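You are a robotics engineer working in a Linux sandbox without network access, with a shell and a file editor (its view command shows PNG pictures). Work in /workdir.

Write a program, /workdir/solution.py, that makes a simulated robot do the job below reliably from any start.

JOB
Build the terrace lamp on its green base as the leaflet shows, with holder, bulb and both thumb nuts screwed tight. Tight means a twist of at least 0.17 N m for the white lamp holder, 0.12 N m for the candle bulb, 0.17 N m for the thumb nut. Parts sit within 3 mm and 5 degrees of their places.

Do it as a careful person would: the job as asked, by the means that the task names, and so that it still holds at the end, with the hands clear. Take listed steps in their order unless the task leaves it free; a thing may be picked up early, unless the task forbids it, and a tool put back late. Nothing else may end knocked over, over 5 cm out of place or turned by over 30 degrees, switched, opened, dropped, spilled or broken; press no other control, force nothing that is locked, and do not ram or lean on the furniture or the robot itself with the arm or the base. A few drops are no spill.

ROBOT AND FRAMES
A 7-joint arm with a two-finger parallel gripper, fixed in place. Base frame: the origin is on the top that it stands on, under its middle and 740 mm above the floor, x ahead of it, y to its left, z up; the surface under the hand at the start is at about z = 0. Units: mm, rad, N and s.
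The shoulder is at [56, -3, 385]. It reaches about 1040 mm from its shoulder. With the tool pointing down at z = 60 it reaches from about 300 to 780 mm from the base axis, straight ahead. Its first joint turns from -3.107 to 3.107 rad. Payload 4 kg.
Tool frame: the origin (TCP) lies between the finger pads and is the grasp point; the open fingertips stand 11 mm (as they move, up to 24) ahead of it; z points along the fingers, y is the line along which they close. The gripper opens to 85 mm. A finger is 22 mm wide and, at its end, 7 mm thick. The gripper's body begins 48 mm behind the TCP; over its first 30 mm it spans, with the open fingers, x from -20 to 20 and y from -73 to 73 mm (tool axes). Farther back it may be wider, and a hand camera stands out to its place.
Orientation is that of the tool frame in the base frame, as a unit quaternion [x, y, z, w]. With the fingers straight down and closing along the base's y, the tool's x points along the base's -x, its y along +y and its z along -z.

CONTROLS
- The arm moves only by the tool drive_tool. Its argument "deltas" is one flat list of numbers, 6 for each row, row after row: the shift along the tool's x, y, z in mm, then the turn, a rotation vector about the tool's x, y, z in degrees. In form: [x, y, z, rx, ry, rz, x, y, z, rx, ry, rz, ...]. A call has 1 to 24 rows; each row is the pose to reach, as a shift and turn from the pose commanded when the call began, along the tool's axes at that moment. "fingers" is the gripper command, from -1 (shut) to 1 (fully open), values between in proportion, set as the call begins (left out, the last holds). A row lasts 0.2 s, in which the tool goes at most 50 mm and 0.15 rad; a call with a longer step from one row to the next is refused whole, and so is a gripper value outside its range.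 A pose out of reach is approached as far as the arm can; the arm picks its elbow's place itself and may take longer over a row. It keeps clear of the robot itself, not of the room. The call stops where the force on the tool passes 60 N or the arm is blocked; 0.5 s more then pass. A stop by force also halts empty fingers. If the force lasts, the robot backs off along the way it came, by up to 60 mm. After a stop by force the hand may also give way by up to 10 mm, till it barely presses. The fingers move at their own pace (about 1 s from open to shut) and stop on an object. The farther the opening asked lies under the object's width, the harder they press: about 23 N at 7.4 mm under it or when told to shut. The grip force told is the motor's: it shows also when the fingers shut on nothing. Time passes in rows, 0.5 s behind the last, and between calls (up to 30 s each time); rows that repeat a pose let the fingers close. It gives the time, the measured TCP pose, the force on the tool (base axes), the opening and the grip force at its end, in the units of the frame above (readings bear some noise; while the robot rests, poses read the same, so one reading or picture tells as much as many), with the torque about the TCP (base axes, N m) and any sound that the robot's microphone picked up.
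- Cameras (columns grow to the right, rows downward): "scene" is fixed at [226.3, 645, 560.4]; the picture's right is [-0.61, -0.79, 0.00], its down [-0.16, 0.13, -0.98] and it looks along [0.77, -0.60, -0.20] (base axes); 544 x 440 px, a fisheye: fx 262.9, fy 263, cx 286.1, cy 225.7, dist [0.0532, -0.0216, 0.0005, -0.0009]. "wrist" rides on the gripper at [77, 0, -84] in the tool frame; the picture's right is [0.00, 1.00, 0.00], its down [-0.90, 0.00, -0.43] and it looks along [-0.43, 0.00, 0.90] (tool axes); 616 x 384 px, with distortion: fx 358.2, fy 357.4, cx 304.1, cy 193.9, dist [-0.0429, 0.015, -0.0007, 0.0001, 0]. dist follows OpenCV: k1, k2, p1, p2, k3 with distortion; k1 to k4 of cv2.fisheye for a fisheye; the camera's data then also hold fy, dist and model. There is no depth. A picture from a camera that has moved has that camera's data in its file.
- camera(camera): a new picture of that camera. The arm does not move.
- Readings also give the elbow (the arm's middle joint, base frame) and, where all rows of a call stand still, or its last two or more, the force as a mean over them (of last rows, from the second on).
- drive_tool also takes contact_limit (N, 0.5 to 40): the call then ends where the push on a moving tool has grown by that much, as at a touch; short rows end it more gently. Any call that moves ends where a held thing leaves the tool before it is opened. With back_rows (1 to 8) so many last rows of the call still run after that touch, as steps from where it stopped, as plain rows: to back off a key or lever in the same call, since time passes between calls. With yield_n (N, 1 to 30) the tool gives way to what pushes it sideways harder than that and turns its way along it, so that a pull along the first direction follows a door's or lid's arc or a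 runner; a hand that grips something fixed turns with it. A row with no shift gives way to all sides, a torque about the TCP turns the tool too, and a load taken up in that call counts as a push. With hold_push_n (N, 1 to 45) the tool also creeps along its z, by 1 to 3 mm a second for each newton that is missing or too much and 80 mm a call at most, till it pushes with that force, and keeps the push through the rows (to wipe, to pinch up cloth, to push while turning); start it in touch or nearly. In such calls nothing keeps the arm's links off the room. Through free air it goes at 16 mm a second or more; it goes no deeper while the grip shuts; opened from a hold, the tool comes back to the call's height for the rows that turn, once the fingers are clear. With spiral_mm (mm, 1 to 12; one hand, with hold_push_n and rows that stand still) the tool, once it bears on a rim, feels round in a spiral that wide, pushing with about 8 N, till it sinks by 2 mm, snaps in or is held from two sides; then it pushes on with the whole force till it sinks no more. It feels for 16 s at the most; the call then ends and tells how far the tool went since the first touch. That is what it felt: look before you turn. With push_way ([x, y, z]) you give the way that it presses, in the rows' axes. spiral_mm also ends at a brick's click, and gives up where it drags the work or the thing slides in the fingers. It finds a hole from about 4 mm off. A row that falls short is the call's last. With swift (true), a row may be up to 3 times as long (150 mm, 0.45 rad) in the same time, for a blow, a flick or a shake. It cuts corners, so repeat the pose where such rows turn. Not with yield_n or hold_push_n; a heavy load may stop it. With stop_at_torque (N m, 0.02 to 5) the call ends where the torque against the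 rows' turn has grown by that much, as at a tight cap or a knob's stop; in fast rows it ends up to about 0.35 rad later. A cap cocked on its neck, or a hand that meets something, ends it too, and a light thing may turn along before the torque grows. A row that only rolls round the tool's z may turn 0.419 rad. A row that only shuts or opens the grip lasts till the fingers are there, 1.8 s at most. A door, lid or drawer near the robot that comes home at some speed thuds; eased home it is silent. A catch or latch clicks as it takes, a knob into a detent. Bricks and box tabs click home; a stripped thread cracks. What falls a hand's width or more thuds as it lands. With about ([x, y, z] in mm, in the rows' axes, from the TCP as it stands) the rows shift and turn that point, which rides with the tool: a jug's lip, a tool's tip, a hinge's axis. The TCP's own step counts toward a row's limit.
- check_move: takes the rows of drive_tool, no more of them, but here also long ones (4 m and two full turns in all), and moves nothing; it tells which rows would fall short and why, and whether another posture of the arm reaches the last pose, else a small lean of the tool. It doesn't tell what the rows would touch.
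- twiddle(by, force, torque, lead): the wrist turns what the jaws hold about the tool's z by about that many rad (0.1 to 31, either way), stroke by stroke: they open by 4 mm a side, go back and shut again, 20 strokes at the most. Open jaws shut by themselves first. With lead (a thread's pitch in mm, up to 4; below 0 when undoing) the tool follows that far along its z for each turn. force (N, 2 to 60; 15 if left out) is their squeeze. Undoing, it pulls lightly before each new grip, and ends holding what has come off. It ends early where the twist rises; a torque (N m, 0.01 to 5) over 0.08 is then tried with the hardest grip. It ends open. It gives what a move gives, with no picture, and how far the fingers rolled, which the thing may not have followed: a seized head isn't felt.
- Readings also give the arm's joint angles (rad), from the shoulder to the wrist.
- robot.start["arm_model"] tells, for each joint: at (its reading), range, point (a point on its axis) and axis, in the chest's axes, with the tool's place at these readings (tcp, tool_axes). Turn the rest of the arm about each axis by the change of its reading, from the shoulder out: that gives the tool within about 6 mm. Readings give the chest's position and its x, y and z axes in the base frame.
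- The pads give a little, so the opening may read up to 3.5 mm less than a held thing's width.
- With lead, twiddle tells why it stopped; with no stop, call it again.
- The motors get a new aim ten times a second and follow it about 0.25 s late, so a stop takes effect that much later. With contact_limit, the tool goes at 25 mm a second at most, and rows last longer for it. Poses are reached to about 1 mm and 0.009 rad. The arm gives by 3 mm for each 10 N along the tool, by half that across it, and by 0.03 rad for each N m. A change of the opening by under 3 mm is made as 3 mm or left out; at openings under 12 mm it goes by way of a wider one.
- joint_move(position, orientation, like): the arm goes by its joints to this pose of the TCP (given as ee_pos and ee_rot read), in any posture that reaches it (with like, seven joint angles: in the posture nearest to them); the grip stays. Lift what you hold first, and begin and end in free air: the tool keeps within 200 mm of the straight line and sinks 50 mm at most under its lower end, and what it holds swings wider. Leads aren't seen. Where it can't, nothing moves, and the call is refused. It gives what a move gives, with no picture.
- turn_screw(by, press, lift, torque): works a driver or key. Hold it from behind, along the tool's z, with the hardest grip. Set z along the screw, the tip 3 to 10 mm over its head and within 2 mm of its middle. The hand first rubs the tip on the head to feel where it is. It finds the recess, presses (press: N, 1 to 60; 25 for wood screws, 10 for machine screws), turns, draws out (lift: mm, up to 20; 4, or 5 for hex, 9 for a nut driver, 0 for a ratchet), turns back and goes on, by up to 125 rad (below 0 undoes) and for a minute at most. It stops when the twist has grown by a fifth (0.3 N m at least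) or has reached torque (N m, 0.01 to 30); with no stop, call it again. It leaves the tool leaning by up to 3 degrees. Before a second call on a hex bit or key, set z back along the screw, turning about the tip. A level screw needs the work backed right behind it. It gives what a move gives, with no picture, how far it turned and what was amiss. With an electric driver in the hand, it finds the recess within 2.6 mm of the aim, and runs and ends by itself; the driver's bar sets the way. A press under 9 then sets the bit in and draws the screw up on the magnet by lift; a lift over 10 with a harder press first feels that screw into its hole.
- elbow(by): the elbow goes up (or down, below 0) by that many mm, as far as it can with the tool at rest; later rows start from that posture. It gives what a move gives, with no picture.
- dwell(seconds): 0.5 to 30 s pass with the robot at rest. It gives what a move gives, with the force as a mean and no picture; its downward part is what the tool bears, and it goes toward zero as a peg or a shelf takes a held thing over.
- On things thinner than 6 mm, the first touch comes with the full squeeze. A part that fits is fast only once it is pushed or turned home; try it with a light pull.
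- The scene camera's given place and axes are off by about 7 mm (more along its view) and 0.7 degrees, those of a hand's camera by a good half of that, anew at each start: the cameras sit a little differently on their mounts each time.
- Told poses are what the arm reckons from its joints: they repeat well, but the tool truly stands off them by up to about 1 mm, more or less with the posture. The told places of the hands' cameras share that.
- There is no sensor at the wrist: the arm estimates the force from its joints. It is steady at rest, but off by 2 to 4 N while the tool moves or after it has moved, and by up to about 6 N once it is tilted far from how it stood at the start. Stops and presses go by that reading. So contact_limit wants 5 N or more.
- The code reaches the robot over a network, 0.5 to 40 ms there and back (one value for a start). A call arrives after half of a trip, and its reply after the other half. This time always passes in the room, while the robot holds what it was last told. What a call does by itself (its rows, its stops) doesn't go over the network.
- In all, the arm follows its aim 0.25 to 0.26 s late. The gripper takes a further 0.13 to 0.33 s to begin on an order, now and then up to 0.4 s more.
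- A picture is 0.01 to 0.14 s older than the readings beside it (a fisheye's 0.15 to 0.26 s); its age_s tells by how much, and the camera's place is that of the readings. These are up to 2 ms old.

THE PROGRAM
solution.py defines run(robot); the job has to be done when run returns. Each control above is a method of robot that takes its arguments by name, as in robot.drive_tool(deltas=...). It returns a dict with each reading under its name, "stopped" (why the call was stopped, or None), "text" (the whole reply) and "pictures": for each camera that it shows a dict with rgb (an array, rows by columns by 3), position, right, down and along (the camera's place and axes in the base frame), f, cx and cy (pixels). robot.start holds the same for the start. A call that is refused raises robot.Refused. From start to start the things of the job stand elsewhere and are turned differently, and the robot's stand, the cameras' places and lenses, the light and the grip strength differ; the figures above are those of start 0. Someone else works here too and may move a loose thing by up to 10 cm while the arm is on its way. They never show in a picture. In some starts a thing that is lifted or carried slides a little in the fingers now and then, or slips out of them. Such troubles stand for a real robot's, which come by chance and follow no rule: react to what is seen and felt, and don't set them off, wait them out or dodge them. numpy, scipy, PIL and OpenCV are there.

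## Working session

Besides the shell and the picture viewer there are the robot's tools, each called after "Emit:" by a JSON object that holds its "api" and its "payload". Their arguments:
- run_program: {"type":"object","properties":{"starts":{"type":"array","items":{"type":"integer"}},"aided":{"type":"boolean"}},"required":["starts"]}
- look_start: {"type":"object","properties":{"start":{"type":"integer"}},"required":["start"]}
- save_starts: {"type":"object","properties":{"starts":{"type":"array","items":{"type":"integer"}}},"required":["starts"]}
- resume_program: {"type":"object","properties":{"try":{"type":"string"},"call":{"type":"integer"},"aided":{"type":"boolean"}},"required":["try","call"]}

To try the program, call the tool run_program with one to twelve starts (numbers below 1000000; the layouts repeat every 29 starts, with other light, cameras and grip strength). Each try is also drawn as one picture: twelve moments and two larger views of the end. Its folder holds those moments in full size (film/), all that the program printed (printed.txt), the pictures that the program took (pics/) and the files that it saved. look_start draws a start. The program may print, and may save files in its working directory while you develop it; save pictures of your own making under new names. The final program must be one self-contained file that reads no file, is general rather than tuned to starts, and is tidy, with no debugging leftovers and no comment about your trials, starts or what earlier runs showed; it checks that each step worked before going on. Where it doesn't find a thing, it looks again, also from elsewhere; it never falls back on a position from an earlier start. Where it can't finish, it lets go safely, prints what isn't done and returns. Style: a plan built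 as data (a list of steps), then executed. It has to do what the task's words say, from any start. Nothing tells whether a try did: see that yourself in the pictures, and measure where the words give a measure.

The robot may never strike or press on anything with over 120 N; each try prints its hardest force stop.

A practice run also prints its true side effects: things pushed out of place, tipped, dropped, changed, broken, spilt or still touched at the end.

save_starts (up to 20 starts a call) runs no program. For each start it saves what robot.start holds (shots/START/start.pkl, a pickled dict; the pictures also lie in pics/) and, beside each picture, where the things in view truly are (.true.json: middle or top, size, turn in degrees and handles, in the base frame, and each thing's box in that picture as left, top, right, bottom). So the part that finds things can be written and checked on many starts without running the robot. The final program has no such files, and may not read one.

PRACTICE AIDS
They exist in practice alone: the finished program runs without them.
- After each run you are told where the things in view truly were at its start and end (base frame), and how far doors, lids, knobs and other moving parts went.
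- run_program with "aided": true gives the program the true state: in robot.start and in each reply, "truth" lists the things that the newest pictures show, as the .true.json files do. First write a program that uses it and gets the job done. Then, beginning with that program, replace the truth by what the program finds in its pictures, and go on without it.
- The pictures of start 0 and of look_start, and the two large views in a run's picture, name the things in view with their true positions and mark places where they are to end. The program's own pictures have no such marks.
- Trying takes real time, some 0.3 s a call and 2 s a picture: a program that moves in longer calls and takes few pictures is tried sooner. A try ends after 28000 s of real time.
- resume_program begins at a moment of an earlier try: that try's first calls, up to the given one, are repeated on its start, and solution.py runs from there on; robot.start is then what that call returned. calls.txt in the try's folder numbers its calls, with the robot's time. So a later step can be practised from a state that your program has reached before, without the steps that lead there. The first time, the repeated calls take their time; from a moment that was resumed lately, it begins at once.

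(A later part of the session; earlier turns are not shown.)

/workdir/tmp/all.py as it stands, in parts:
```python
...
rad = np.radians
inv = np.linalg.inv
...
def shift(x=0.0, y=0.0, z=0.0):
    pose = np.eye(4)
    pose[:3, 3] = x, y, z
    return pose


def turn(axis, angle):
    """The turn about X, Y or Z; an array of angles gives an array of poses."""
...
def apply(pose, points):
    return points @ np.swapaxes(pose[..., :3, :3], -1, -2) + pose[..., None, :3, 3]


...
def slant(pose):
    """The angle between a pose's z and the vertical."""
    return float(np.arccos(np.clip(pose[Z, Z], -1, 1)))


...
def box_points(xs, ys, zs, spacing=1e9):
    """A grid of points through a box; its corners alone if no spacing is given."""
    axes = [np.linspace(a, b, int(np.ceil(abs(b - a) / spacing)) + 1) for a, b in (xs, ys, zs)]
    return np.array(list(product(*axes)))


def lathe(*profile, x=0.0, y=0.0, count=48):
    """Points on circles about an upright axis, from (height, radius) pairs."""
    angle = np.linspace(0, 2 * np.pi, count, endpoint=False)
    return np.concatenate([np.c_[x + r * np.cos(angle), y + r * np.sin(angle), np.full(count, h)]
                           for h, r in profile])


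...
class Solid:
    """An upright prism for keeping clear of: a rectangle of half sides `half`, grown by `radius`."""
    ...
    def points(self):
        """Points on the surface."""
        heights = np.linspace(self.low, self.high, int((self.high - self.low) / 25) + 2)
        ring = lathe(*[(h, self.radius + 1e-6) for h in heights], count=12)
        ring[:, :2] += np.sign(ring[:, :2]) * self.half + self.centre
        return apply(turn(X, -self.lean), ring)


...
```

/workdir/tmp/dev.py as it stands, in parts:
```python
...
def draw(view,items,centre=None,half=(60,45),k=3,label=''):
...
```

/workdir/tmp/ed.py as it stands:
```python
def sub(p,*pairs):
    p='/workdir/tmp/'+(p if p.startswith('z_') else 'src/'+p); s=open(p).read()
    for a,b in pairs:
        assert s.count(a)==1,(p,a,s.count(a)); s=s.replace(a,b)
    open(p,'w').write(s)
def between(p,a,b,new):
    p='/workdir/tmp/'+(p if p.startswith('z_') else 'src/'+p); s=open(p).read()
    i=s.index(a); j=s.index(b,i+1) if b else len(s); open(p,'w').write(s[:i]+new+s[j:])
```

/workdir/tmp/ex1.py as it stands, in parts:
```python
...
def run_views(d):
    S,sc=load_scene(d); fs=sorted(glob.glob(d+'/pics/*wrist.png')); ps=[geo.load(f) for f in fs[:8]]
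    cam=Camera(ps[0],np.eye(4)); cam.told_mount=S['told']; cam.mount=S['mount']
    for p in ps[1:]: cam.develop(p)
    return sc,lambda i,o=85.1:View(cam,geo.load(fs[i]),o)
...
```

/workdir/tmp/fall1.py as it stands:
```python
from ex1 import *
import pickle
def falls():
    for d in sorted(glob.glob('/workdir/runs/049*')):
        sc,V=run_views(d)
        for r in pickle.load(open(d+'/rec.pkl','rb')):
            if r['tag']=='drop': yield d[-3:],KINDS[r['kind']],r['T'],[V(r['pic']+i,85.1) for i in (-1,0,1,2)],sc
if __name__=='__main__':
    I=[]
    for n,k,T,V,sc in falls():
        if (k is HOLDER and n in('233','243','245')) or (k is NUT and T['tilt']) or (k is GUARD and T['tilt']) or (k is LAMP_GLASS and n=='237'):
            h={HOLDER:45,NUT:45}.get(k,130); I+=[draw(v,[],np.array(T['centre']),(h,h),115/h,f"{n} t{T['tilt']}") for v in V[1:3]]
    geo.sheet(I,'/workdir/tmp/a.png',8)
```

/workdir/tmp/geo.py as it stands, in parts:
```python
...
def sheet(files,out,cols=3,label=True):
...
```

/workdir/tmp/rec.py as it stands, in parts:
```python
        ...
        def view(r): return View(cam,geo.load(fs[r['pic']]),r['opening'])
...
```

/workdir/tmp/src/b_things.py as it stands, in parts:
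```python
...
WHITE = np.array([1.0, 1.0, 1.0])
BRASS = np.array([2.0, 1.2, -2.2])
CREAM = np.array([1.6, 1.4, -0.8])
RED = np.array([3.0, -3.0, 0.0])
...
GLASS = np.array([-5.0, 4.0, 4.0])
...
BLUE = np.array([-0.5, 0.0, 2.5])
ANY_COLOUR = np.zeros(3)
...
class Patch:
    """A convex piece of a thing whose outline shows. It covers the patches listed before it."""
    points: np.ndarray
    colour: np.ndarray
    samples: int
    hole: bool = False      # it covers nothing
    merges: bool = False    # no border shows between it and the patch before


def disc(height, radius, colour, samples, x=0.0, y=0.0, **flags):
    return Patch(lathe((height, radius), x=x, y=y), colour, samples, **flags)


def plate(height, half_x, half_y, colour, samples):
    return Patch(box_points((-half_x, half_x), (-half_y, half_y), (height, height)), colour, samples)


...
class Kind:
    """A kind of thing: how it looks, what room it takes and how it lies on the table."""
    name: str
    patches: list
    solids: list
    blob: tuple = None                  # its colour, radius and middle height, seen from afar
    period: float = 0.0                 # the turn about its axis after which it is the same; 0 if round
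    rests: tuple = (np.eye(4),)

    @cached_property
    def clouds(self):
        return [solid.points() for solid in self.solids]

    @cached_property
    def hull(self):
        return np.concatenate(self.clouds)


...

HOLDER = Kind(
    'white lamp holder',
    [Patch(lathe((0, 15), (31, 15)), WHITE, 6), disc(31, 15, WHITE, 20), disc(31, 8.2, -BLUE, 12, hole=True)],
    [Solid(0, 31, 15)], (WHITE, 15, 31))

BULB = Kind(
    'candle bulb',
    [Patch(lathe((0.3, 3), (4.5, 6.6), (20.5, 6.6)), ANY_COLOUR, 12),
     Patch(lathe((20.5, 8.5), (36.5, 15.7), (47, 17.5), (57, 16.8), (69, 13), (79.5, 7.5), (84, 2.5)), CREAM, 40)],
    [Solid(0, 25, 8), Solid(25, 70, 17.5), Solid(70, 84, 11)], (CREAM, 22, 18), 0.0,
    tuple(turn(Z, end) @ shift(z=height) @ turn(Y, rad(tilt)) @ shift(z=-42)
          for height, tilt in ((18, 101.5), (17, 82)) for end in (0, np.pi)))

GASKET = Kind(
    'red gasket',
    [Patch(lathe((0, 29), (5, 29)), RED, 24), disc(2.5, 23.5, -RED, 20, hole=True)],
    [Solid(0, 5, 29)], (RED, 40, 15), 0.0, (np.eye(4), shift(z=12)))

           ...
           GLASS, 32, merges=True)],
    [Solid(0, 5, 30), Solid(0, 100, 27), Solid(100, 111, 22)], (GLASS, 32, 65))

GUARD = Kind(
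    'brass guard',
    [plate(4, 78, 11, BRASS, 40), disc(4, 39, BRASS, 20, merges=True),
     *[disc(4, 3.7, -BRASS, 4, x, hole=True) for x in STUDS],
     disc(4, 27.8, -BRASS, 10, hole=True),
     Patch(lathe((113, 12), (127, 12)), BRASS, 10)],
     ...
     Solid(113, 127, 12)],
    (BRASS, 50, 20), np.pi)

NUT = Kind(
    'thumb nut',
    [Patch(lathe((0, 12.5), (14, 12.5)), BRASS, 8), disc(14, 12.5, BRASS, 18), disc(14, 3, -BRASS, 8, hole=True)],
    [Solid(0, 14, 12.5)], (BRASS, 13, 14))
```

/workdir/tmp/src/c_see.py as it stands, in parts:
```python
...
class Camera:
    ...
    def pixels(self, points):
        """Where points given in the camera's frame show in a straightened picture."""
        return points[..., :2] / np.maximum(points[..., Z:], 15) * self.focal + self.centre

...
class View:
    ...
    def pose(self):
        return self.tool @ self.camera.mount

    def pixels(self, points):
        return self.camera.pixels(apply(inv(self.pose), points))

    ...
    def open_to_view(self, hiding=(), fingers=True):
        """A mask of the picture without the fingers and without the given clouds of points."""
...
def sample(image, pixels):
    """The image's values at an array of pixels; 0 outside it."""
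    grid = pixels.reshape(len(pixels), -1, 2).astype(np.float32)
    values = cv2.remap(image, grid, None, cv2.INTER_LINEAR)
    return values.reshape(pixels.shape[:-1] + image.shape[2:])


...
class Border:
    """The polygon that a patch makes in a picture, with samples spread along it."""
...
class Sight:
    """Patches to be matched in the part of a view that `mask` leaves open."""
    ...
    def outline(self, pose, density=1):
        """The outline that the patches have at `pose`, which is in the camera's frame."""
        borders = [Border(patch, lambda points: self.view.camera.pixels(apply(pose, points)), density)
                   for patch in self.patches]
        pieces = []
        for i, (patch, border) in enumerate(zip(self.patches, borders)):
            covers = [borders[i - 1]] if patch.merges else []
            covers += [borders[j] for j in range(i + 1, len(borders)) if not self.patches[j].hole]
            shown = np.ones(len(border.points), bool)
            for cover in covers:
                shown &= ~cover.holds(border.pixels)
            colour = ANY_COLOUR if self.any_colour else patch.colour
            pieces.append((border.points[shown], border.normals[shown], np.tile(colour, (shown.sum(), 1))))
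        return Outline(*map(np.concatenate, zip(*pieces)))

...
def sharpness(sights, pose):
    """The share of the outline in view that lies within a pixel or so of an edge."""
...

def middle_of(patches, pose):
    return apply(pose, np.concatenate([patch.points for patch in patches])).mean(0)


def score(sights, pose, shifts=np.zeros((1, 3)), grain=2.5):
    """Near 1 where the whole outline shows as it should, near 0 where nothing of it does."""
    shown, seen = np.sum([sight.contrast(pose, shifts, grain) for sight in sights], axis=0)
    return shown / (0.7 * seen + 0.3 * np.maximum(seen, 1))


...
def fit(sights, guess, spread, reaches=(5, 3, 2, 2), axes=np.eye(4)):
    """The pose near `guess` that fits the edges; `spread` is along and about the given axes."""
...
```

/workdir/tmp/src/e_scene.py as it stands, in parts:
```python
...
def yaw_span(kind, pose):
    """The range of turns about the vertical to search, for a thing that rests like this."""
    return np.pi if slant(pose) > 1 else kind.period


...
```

View /workdir/tmp/a.png

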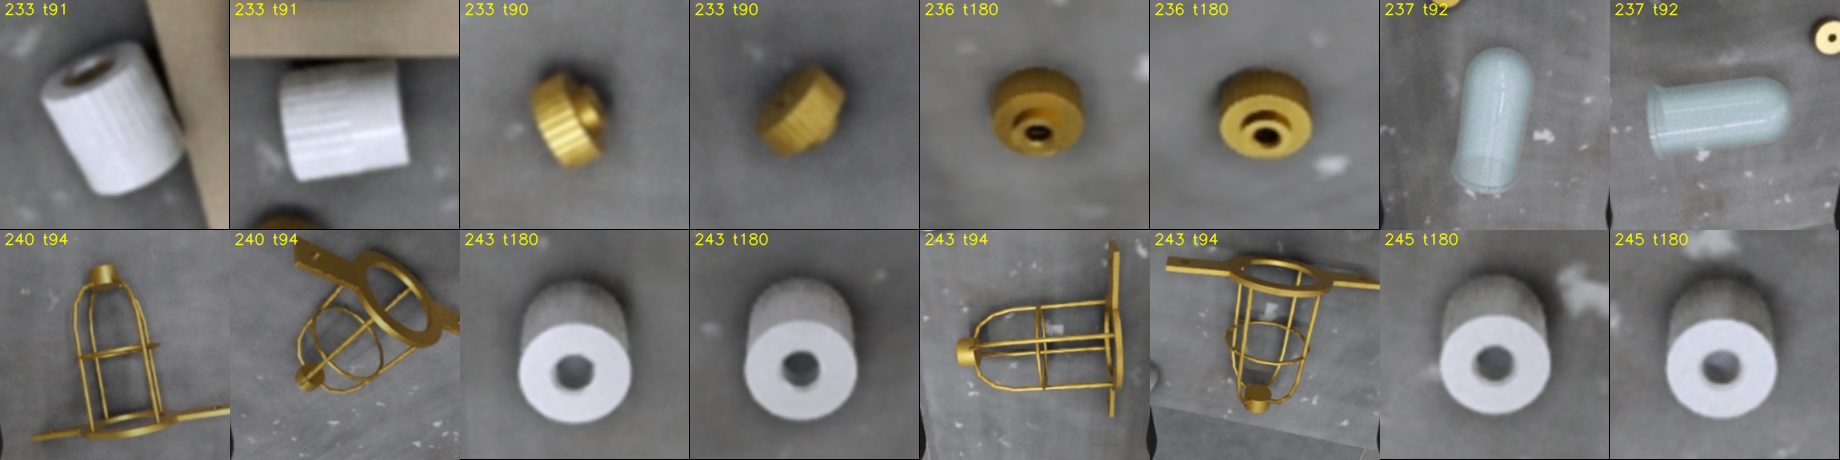

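```bash
cd /workdir/tmp; cp -r src src_bak2; python - <<'F'
from ed import *
sub('b_things.py',('''    merges: bool = False    # no border shows between it and the patch before
''','''    merges: bool = False    # no border shows between it and the patch before
    facing: int = 0         # 1 or -1 if it shows only from above or from below its first point
'''),
('''def plate(height, half_x, half_y, colour, samples):''','''def lying(tilt, height, middle, spin=0):
    """The pose of a thing tipped by `tilt` degrees, the point `middle` of its axis at that height."""
    return shift(z=height) @ turn(Y, rad(tilt)) @ turn(Z, rad(spin)) @ shift(z=-middle)


def plate(height, half_x, half_y, colour, samples):'''),
('''    rests: tuple = (np.eye(4),)
''','''    rests: tuple = (np.eye(4),)
    falls: tuple = ()                   # how else it may lie after a fall, on its side first
    ridges: np.ndarray = None           # lines of points that run across a thread
'''))
between('b_things.py','HOLDER = Kind(','GASKET = Kind(','''HOLDER = Kind(
    'white lamp holder',
    [Patch(lathe((0, 15), (31, 15)), WHITE, 14),
     disc(31, 15, WHITE, 20, facing=1), disc(31, 8.2, -BLUE, 12, hole=True, facing=1),
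     disc(0, 15, WHITE, 20, facing=-1), disc(0, 5, -WHITE, 12, hole=True, facing=-1)],
    [Solid(0, 31, 15)], (WHITE, 15, 31), falls=(lying(90, 15, 15.5), lying(180, 15.5, 15.5)))

BULB = Kind(
    'candle bulb',
    [Patch(lathe((0.3, 3), (4.5, 6.6), (20.5, 6.6)), ANY_COLOUR, 12),
     Patch(lathe((20.5, 8.5), (36.5, 15.7), (47, 17.5), (57, 16.8), (69, 13), (79.5, 7.5), (84, 2.5)), CREAM, 40)],
    [Solid(0, 25, 8), Solid(25, 70, 17.5), Solid(70, 84, 11)], (CREAM, 22, 18),
    rests=(lying(101.5, 18, 42), lying(82, 17, 42)),
    ridges=box_points((-4, 4), (-4, 4), (0, 0), spacing=2)[:, None] + np.outer(np.arange(5, 18), (0, 0, 1)))

''')
sub('b_things.py',('(RED, 40, 15), 0.0, (np.eye(4), shift(z=12)))','(RED, 40, 15), rests=(np.eye(4), shift(z=12)))'),
('(GLASS, 32, 65))','(GLASS, 32, 65), falls=(lying(92, 29, 55.5),))'),
('''    [plate(4, 78, 11, BRASS, 40), disc(4, 39, BRASS, 20, merges=True),''','''    [Patch(box_points((-78, 78), (-11, 11), (0, 4)), BRASS, 40), Patch(lathe((0, 39), (4, 39)), BRASS, 20, merges=True),'''),
('''    (BRASS, 50, 20), np.pi)''','''    (BRASS, 50, 20), np.pi,
    falls=tuple(lying(tilt, height, 50, side * spin) for tilt, height, spin in ((94, 35, 70), (119, 46.5, 0)) for side in (1, -1)))'''))
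between('b_things.py','NUT = Kind(',None,'''NUT = Kind(
    'thumb nut',
    [Patch(lathe((4, 12.5), (14, 12.5)), BRASS, 12),
     disc(14, 12.5, BRASS, 18, facing=1), disc(14, 3, -BRASS, 8, hole=True, facing=1),
     disc(4, 12.5, BRASS, 18, facing=-1), Patch(lathe((4, 6), (0, 6)), ANY_COLOUR, 8, facing=-1),
     disc(0, 3, -BRASS, 8, hole=True, facing=-1)],
    [Solid(0, 14, 12.5)], (BRASS, 13, 14), falls=(lying(90, 12, 7), lying(180, 7, 7)))
''')
between('c_see.py','        borders = [Border(','            shown = np.ones(','''        eye = inv(pose)[Z, 3]
        patches = [patch for patch in self.patches if patch.facing * (eye - patch.points[0, Z]) >= 0]
        borders = [Border(patch, lambda points: self.view.camera.pixels(apply(pose, points)), density)
                   for patch in patches]
        pieces = []
        for i, (patch, border) in enumerate(zip(patches, borders)):
            covers = [borders[i - 1]] if patch.merges else []
            covers += [borders[j] for j in range(i + 1, len(borders)) if not patches[j].hole]
''')
sub('c_see.py',('''def middle_of(patches, pose):''','''def ripple(views, kind, pose):
    """How strongly the ridges of a thing's thread show."""
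    if kind.ridges is None:
        return 0.0
    lines = [sample(view.rgb, view.pixels(apply(pose, kind.ridges))).mean(-1) for view in views]
    return np.median(np.abs(np.diff(lines, 2)), axis=-1).max(-1).mean()


def middle_of(patches, pose):'''))
sub('e_scene.py',('''    return np.pi if slant(pose) > 1 else kind.period''','''    return 2 * np.pi if abs(pose[Z, Z]) < 0.8 else kind.period'''))
F
cat > fall2.py <<'F'
from fall1 import *
I=[]
def cases():
    yield from falls()
    sc,V=run_views('/workdir/runs/048_start209'); yield '209',GUARD,dict(centre=[781,247,40],tilt=119),[V(74,0),V(78,0),V(74,0)],sc
for n,k,T,V,sc in cases():
    if k is not GUARD or not T['tilt']: continue
    S=[Sight(v,k.patches,v.open_to_view()) for v in V[1:]]; best=[]
    for spin in range(-90,90,10):
        g=shift(*T['centre'])@lying(T['tilt'],0,63.5,spin)
        for yaw in range(0,360,10):
            p=shift(*T['centre'])@turn(Z,rad(yaw))@lying(T['tilt'],0,63.5,spin); best.append((score(S,p,grain=6)[0],p))
    p=max(best,key=lambda x:x[0])[1]; p=fit(S,p,[2,2,2,.1,.1,.1],(16,10,6,4,3,2,2))
    e=Rotation.from_matrix(p[:3,:3]).as_euler('ZYZ',degrees=True); print(n,e,apply(p,np.array([[0,0,50.],[0,0,63.5]])),score(S,p),sharpness(S,p))
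    I+=[draw(v,[(k.patches,p)],np.array(T['centre']),(130,130),1.2) for v in V[1:3]]
geo.sheet(I,'/workdir/tmp/a.png',6)
F
python fall2.py
```

```text
240 [-34.86  94.51  78.99] [[ 675.88 -494.59   34.59]
 [ 686.92 -502.29   33.53]] [0.74] 0.5081096419910471
243 [50.91 94.77 78.82] [[ 398.43 -406.89   35.68]
 [ 406.91 -396.45   34.56]] [0.72] 0.5071614907819813
209 [  3.42 119.14  10.46] [[769.85 246.11  46.75]
 [781.62 246.81  40.18]] [0.81] 0.5569182964854974
```

View /workdir/tmp/a.png

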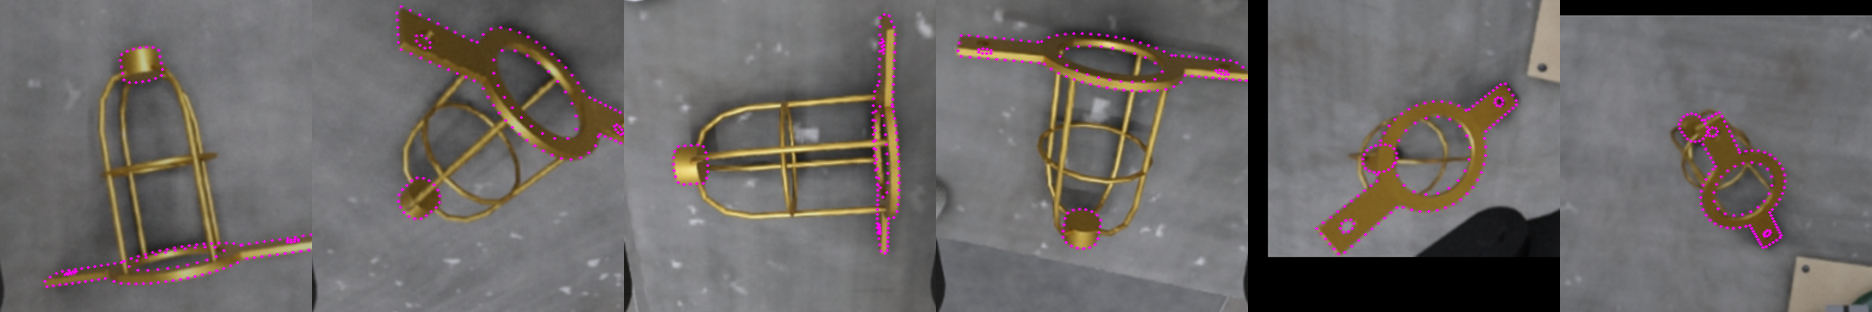

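```bash
cd /workdir; ls tmp/src; wc -l tmp/src/*.py; cat tmp/build.sh; cat tmp/src/a_geom.py tmp/src/b_things.py
```

```text
a_geom.py
b_things.py
c_see.py
d_arm.py
e_scene.py
f_plan.py
g_job.py
h_plan.py
  229 tmp/src/a_geom.py
  144 tmp/src/b_things.py
  306 tmp/src/c_see.py
   60 tmp/src/d_arm.py
  104 tmp/src/e_scene.py
  149 tmp/src/f_plan.py
  454 tmp/src/g_job.py
   47 tmp/src/h_plan.py
 1493 total
#!/bin/sh
cd /workdir; cat tmp/src/*.py $@ > solution.py; python -m pyflakes solution.py 2>/dev/null; python -c "import ast;ast.parse(open('solution.py').read())"; wc -l solution.py
"""Builds the terrace lamp on its green base.

Lengths are in mm and angles in rad. A pose is a 4 x 4 matrix in the robot's base frame.
Every part has its origin in the middle of its foot and its z along its axis.
"""
from dataclasses import dataclass
from functools import cached_property, lru_cache
from itertools import chain, islice, product

import cv2
import numpy as np
from scipy.ndimage import gaussian_filter1d
from scipy.spatial.transform import Rotation

X, Y, Z = 0, 1, 2
rad = np.radians
inv = np.linalg.inv


class Trouble(Exception):
    """Something did not go as it should; the text says what."""


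# ---------------------------------------------------------------- geometry

def shift(x=0.0, y=0.0, z=0.0):
    pose = np.eye(4)
    pose[:3, 3] = x, y, z
    return pose


def turn(axis, angle):
    """The turn about X, Y or Z; an array of angles gives an array of poses."""
    pose = np.tile(np.eye(4), np.shape(angle) + (1, 1))
    a, b = (axis + 1) % 3, (axis + 2) % 3
    pose[..., a, a] = pose[..., b, b] = np.cos(angle)
    pose[..., b, a] = np.sin(angle)
    pose[..., a, b] = -np.sin(angle)
    return pose


def from_vector(vector):
    """The pose of a shift followed by a rotation vector."""
    pose = shift(*vector[:3])
    pose[:3, :3] = Rotation.from_rotvec(vector[3:]).as_matrix()
    return pose


def to_vector(pose):
    return np.r_[pose[:3, 3], Rotation.from_matrix(pose[:3, :3]).as_rotvec()]


def apply(pose, points):
    return points @ np.swapaxes(pose[..., :3, :3], -1, -2) + pose[..., None, :3, 3]


def moved_to(pose, position):
    pose = pose.copy()
    pose[..., :3, 3] = position
    return pose


def wrap(angle):
    return (angle + np.pi) % (2 * np.pi) - np.pi


def bearing(vector):
    return np.arctan2(vector[..., Y], vector[..., X])


def apart(a, b):
    return float(np.linalg.norm(a[:3, 3] - b[:3, 3]))


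def slant(pose):
    """The angle between a pose's z and the vertical."""
    return float(np.arccos(np.clip(pose[Z, Z], -1, 1)))


def pointing(heading, lean):
    """A hand that points down, its camera toward `heading`, its fingers swung that way by `lean`."""
    return turn(Z, heading) @ turn(Y, -lean) @ turn(X, np.pi)


def box_points(xs, ys, zs, spacing=1e9):
    """A grid of points through a box; its corners alone if no spacing is given."""
    axes = [np.linspace(a, b, int(np.ceil(abs(b - a) / spacing)) + 1) for a, b in (xs, ys, zs)]
    return np.array(list(product(*axes)))


def lathe(*profile, x=0.0, y=0.0, count=48):
    """Points on circles about an upright axis, from (height, radius) pairs."""
    angle = np.linspace(0, 2 * np.pi, count, endpoint=False)
    return np.concatenate([np.c_[x + r * np.cos(angle), y + r * np.sin(angle), np.full(count, h)]
                           for h, r in profile])


@dataclass(frozen=True)
class Solid:
    """An upright prism for keeping clear of: a rectangle of half sides `half`, grown by `radius`."""
    low: float
    high: float
    radius: float = 0.0
    half: tuple = (0.0, 0.0)
    centre: tuple = (0.0, 0.0)
    lean: float = 0.0       # tips it toward y

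    def distance(self, points):
        if self.lean:
            points = apply(turn(X, self.lean), points)
        dx = np.abs(points[..., X] - self.centre[X]) - self.half[X]
        dy = np.abs(points[..., Y] - self.centre[Y]) - self.half[Y]
        side = np.hypot(np.maximum(dx, 0), np.maximum(dy, 0)) + np.minimum(np.maximum(dx, dy), 0) - self.radius
        end = np.maximum(self.low - points[..., Z], points[..., Z] - self.high)
        return np.hypot(np.maximum(side, 0), np.maximum(end, 0)) + np.minimum(np.maximum(side, end), 0)

    def points(self):
        """Points on the surface."""
        heights = np.linspace(self.low, self.high, int((self.high - self.low) / 25) + 2)
        ring = lathe(*[(h, self.radius + 1e-6) for h in heights], count=12)
        ring[:, :2] += np.sign(ring[:, :2]) * self.half + self.centre
        return apply(turn(X, -self.lean), ring)


# ---------------------------------------------------------------- the robot's shape

UPPER_ARM, FOREARM, WRIST_TO_TCP = 420.8, 314.3, 309.5
ELBOW_BEND = (0.30, 2.47)       # the range of joint 4 that leaves room for small moves
CAMERA = shift(77, 0, -85) @ turn(Y, rad(-25.4)) @ turn(Z, np.pi / 2)
FULL_OPENING = 85.0


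def fingertip(opening):
    """How far the fingertips stand ahead of the TCP; they swing on 57 mm links."""
    return np.sqrt(57.15 ** 2 - (opening / 2 - 5) ** 2) - 32.7


def finger_boxes(opening):
    """The boxes that make up both fingers, each with the room to leave round it."""
    y, z = opening / 2, fingertip(opening)
    finger = [((-8, 8), (y, y + 7), (z - 3, z), 2.0),
              ((-11, 11), (y, y + 7), (z - 37, z - 3), 2.0),
              ((-9, 9), (y + 7, y + 14.5), (z - 37, z - 8), 2.0),
              ((-19, 19), (y + 3, y + 22), (z - 50, z - 37), 4.0),
              ((-12, 12), (y + 20, y + 32), (-50, z - 45), 4.0)]
    return [(xs, (side * ys[0], side * ys[1]), zs, room) for side in (1, -1) for xs, ys, zs, room in finger]


@lru_cache
def hand_points(opening):
    """Points all over the hand in the tool frame, and the room to leave round each."""
    body = [((-20, 20), (-70, 70), (-90, -50), 6.0),
            ((-58, -33), (-20, 20), (-122, -85), 8.0),
            ((65, 100), (-15, 15), (-120, -83), 8.0),
            ((37, 80), (-45, 45), (-165, -145), 10.0)]
    groups = [(box_points(*box[:3], spacing=11), box[3]) for box in finger_boxes(opening)]
    groups += [(box_points(*box[:3], spacing=20), box[3]) for box in body]
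    groups.append((np.outer(np.arange(-120, -WRIST_TO_TCP - 20, -32), (0, 0, 1)), 56.0))
    return (np.concatenate([points for points, _ in groups]),
            np.concatenate([np.full(len(points), room) for points, room in groups]))


def flipped(joints):
    """The other posture of the wrist that gives the same pose."""
    return joints * (1, 1, 1, 1, 1, -1, 1) + (0, 0, 0, 0, np.pi, 0, np.pi)


def twist(joints):
    """How far the wrist is wound up."""
    return joints[..., 4] ** 2 + 0.5 * joints[..., 6] ** 2


class Kinematics:
    """The arm as a planar chain with a spherical wrist."""

    def __init__(self, start):
        model = start['arm_model']
        points = np.array(model['point']) @ np.array(start['chest axes']) + start['chest position']
        self.shoulder = np.r_[points[0, :2], points[1, Z]]
        self.limits = np.transpose(model['range']) + [[0.05], [-0.05]]

    def forward(self, joints):
        """The poses of the tool and the places of the wrist and the elbow."""
        q = np.moveaxis(np.asarray(joints), -1, 0)
        elbow = shift(*self.shoulder) @ turn(Z, q[0]) @ turn(Y, q[1]) @ shift(z=UPPER_ARM)
        wrist = elbow @ turn(Z, -q[2]) @ turn(Y, q[3]) @ shift(z=FOREARM)
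        tool = wrist @ turn(Z, -q[4]) @ turn(Y, q[5]) @ shift(z=WRIST_TO_TCP) @ turn(Z, np.pi - q[6])
        return tool, wrist[..., :3, 3], elbow[..., :3, 3]

    def wrist_of(self, tool):
        """The wrist's place, seen from the shoulder."""
        return tool[..., :3, 3] - WRIST_TO_TCP * tool[..., :3, Z] - self.shoulder

    def inverse(self, tool):
        """The joint angles with the elbow up, and whether they are well inside their ranges."""
        wrist = self.wrist_of(tool)
        out, up = np.hypot(wrist[..., X], wrist[..., Y]), wrist[..., Z]
        cosine = (out ** 2 + up ** 2 - UPPER_ARM ** 2 - FOREARM ** 2) / (2 * UPPER_ARM * FOREARM)
        q1, q4 = bearing(wrist), np.arccos(np.clip(cosine, -1, 1))
        q2 = np.arctan2(out, up) - np.arctan2(FOREARM * np.sin(q4), UPPER_ARM + FOREARM * np.cos(q4))
        rest = turn(Y, -q2 - q4) @ turn(Z, -q1) @ tool
        q5, q6 = -bearing(rest[..., :3, Z]), np.arccos(np.clip(rest[..., Z, Z], -1, 1))
        q7 = np.pi - bearing((turn(Y, -q6) @ turn(Z, q5) @ rest)[..., :3, X])
        joints = wrap(np.stack([q1, q2, np.zeros_like(q1), q4, q5, q6, q7], -1))
        other = wrap(flipped(joints))
        joints = np.where((twist(other) < twist(joints))[..., None], other, joints)
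        return joints, self.inside(joints) & (q4 > ELBOW_BEND[0]) & (q4 < ELBOW_BEND[1]) & (out > 150)

    def inside(self, joints):
        return ((joints > self.limits[0]) & (joints < self.limits[1])).all(-1)

    def follow(self, paths):
        """The joint angles along paths of the tool, without flips of the wrist, and which paths can be gone."""
        joints, reached = self.inverse(paths)
        postures = np.moveaxis(joints, -2, 0)
        for before, now in zip(postures, postures[1:]):
            nearer = np.where(np.cos(now - before)[..., 4:5] < 0, flipped(now), now)
            now[...] = before + wrap(nearer - before)
        return joints, (reached & self.inside(joints)).all(-1)

    def raised(self, tool, height):
        """The pose lifted by `height`, and moved in or out if the arm could not reach it."""
        tool = tool.copy()
        tool[..., Z, 3] += height
        wrist = self.wrist_of(tool)
        out = np.hypot(wrist[..., X], wrist[..., Y])
        near, far = (np.sqrt(np.maximum(reach ** 2 - wrist[..., Z] ** 2, 170 ** 2)) for reach in (280, 725))
        tool[..., :2, 3] += (np.clip(out, near, far) / out - 1)[..., None] * wrist[..., :2]
        return tool


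# ---------------------------------------------------------------- what the things look like

# Weights of red, green and blue by which a material exceeds its surroundings by 1 or more,
# in a picture whose table is (1, 1, 1).
WHITE = np.array([1.0, 1.0, 1.0])
BRASS = np.array([2.0, 1.2, -2.2])
CREAM = np.array([1.6, 1.4, -0.8])
RED = np.array([3.0, -3.0, 0.0])
GREEN = np.array([-2.5, 0.5, 0.0])
GLASS = np.array([-5.0, 4.0, 4.0])
WOOD = np.array([4.0, 0.5, -3.0])
BLUE = np.array([-0.5, 0.0, 2.5])
ANY_COLOUR = np.zeros(3)


@dataclass(frozen=True, eq=False)
class Patch:
    """A convex piece of a thing whose outline shows. It covers the patches listed before it."""
    points: np.ndarray
    colour: np.ndarray
    samples: int
    hole: bool = False      # it covers nothing
    merges: bool = False    # no border shows between it and the patch before
    facing: int = 0         # 1 or -1 if it shows only from above or from below its first point


def disc(height, radius, colour, samples, x=0.0, y=0.0, **flags):
    return Patch(lathe((height, radius), x=x, y=y), colour, samples, **flags)


def lying(tilt, height, middle, spin=0):
    """The pose of a thing tipped by `tilt` degrees, the point `middle` of its axis at that height."""
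    return shift(z=height) @ turn(Y, rad(tilt)) @ turn(Z, rad(spin)) @ shift(z=-middle)


def plate(height, half_x, half_y, colour, samples):
    return Patch(box_points((-half_x, half_x), (-half_y, half_y), (height, height)), colour, samples)


@dataclass(frozen=True, eq=False)
class Kind:
    """A kind of thing: how it looks, what room it takes and how it lies on the table."""
    name: str
    patches: list
    solids: list
    blob: tuple = None                  # its colour, radius and middle height, seen from afar
    period: float = 0.0                 # the turn about its axis after which it is the same; 0 if round
    rests: tuple = (np.eye(4),)
    falls: tuple = ()                   # how else it may lie after a fall, on its side first
    ridges: np.ndarray = None           # lines of points that run across a thread

    @cached_property
    def clouds(self):
        return [solid.points() for solid in self.solids]

    @cached_property
    def hull(self):
        return np.concatenate(self.clouds)


STUDS = (-66.0, 66.0)

STAND = Kind(
    'stand', [],
    [Solid(0, 105, half=(110, 180), centre=(10, 35)), Solid(0, 2000, 30, centre=(-65, 175)),
     Solid(790, 1000, 115, centre=(-65, 175))])

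WALL = Kind('wall', [], [Solid(0, 2000, half=(2000, 100), centre=(0, 100))])

BASE = Kind(
    'green base',
    [plate(12, 100, 65, WOOD, 28),
     *[disc(12.5, 4, -WOOD, 4, x, y, hole=True) for x in (-89, 89) for y in (-54, 54)],
     Patch(lathe((12, 47), (17, 47), (36, 41)), GREEN, 20),
     *[Patch(lathe((12, 11), (46, 11), x=x), GREEN, 6) for x in STUDS],
     *[Patch(lathe((46, 3), (59, 3), (60, 2.2), x=x), BRASS, 4) for x in STUDS],
     Patch(lathe((38, 4.2), (43.7, 4.2)), BRASS, 4)],
    [Solid(0, 13, half=(100, 65)), Solid(0, 36, 47), Solid(0, 48, 22.5), Solid(0, 36, half=(11, 62)),
     Solid(0, 36, 8, half=(66, 0)), *[Solid(0, 46, 11, centre=(x, 0)) for x in STUDS],
     *[Solid(0, 60, 3, centre=(x, 0)) for x in STUDS]],
    (GREEN + (0, 2, 0), 45, 36), np.pi)

LEAFLET = Kind(
    'leaflet',
    [Patch(np.array([(x, y, z) for x in (-210, 210) for y, z in ((0, 1), (152, 263))]), WHITE, 60)],
    [Solid(0, 305, half=(211, 20), centre=(0, 19), lean=rad(30)), Solid(0, 120, half=(211, 60), centre=(0, 135))])

BLOCK = Kind(
    'wooden block',
    [plate(24, 28, 28, WOOD, 24), disc(24, 7.5, -WOOD, 6, hole=True)],
    [Solid(0, 24, half=(28, 28))], (WOOD, 30, 24), np.pi / 2)

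BATTEN = Kind(
    'batten',
    [plate(12, 45, 8, WOOD, 24), *[disc(12.5, 4, -WOOD, 4, x, hole=True) for x in (-39, 39)]],
    [Solid(0, 12, half=(46, 8))], (WOOD, 30, 12), np.pi)

HOLDER = Kind(
    'white lamp holder',
    [Patch(lathe((0, 15), (31, 15)), WHITE, 14),
     disc(31, 15, WHITE, 20, facing=1), disc(31, 8.2, -BLUE, 12, hole=True, facing=1),
     disc(0, 15, WHITE, 20, facing=-1), disc(0, 5, -WHITE, 12, hole=True, facing=-1)],
    [Solid(0, 31, 15)], (WHITE, 15, 31), falls=(lying(90, 15, 15.5), lying(180, 15.5, 15.5)))

BULB = Kind(
    'candle bulb',
    [Patch(lathe((0.3, 3), (4.5, 6.6), (20.5, 6.6)), ANY_COLOUR, 12),
     Patch(lathe((20.5, 8.5), (36.5, 15.7), (47, 17.5), (57, 16.8), (69, 13), (79.5, 7.5), (84, 2.5)), CREAM, 40)],
    [Solid(0, 25, 8), Solid(25, 70, 17.5), Solid(70, 84, 11)], (CREAM, 22, 18),
    rests=(lying(101.5, 18, 42), lying(82, 17, 42)),
    ridges=box_points((-4, 4), (-4, 4), (0, 0), spacing=2)[:, None] + np.outer(np.arange(5, 18), (0, 0, 1)))

GASKET = Kind(
    'red gasket',
    [Patch(lathe((0, 29), (5, 29)), RED, 24), disc(2.5, 23.5, -RED, 20, hole=True)],
    [Solid(0, 5, 29)], (RED, 40, 15), rests=(np.eye(4), shift(z=12)))

LAMP_GLASS = Kind(
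    'lamp glass',
    [disc(5, 30, GLASS, 24),
     Patch(lathe((5, 27), *[(88 + 23 * np.sin(a), 27 * np.cos(a)) for a in rad(np.arange(0, 91, 15))]),
           GLASS, 32, merges=True)],
    [Solid(0, 5, 30), Solid(0, 100, 27), Solid(100, 111, 22)], (GLASS, 32, 65), falls=(lying(92, 29, 55.5),))

GUARD = Kind(
    'brass guard',
    [Patch(box_points((-78, 78), (-11, 11), (0, 4)), BRASS, 40), Patch(lathe((0, 39), (4, 39)), BRASS, 20, merges=True),
     *[disc(4, 3.7, -BRASS, 4, x, hole=True) for x in STUDS],
     disc(4, 27.8, -BRASS, 10, hole=True),
     Patch(lathe((113, 12), (127, 12)), BRASS, 10)],
    [Solid(0, 4, half=(78, 11)), Solid(0, 4, 39), Solid(0, 96, 33.5), Solid(96, 106, 29), Solid(106, 113, 22),
     Solid(113, 127, 12)],
    (BRASS, 50, 20), np.pi,
    falls=tuple(lying(tilt, height, 50, side * spin) for tilt, height, spin in ((94, 35, 70), (119, 46.5, 0)) for side in (1, -1)))

NUT = Kind(
    'thumb nut',
    [Patch(lathe((4, 12.5), (14, 12.5)), BRASS, 12),
     disc(14, 12.5, BRASS, 18, facing=1), disc(14, 3, -BRASS, 8, hole=True, facing=1),
     disc(4, 12.5, BRASS, 18, facing=-1), Patch(lathe((4, 6), (0, 6)), ANY_COLOUR, 8, facing=-1),
     disc(0, 3, -BRASS, 8, hole=True, facing=-1)],
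    [Solid(0, 14, 12.5)], (BRASS, 13, 14), falls=(lying(90, 12, 7), lying(180, 7, 7)))
```

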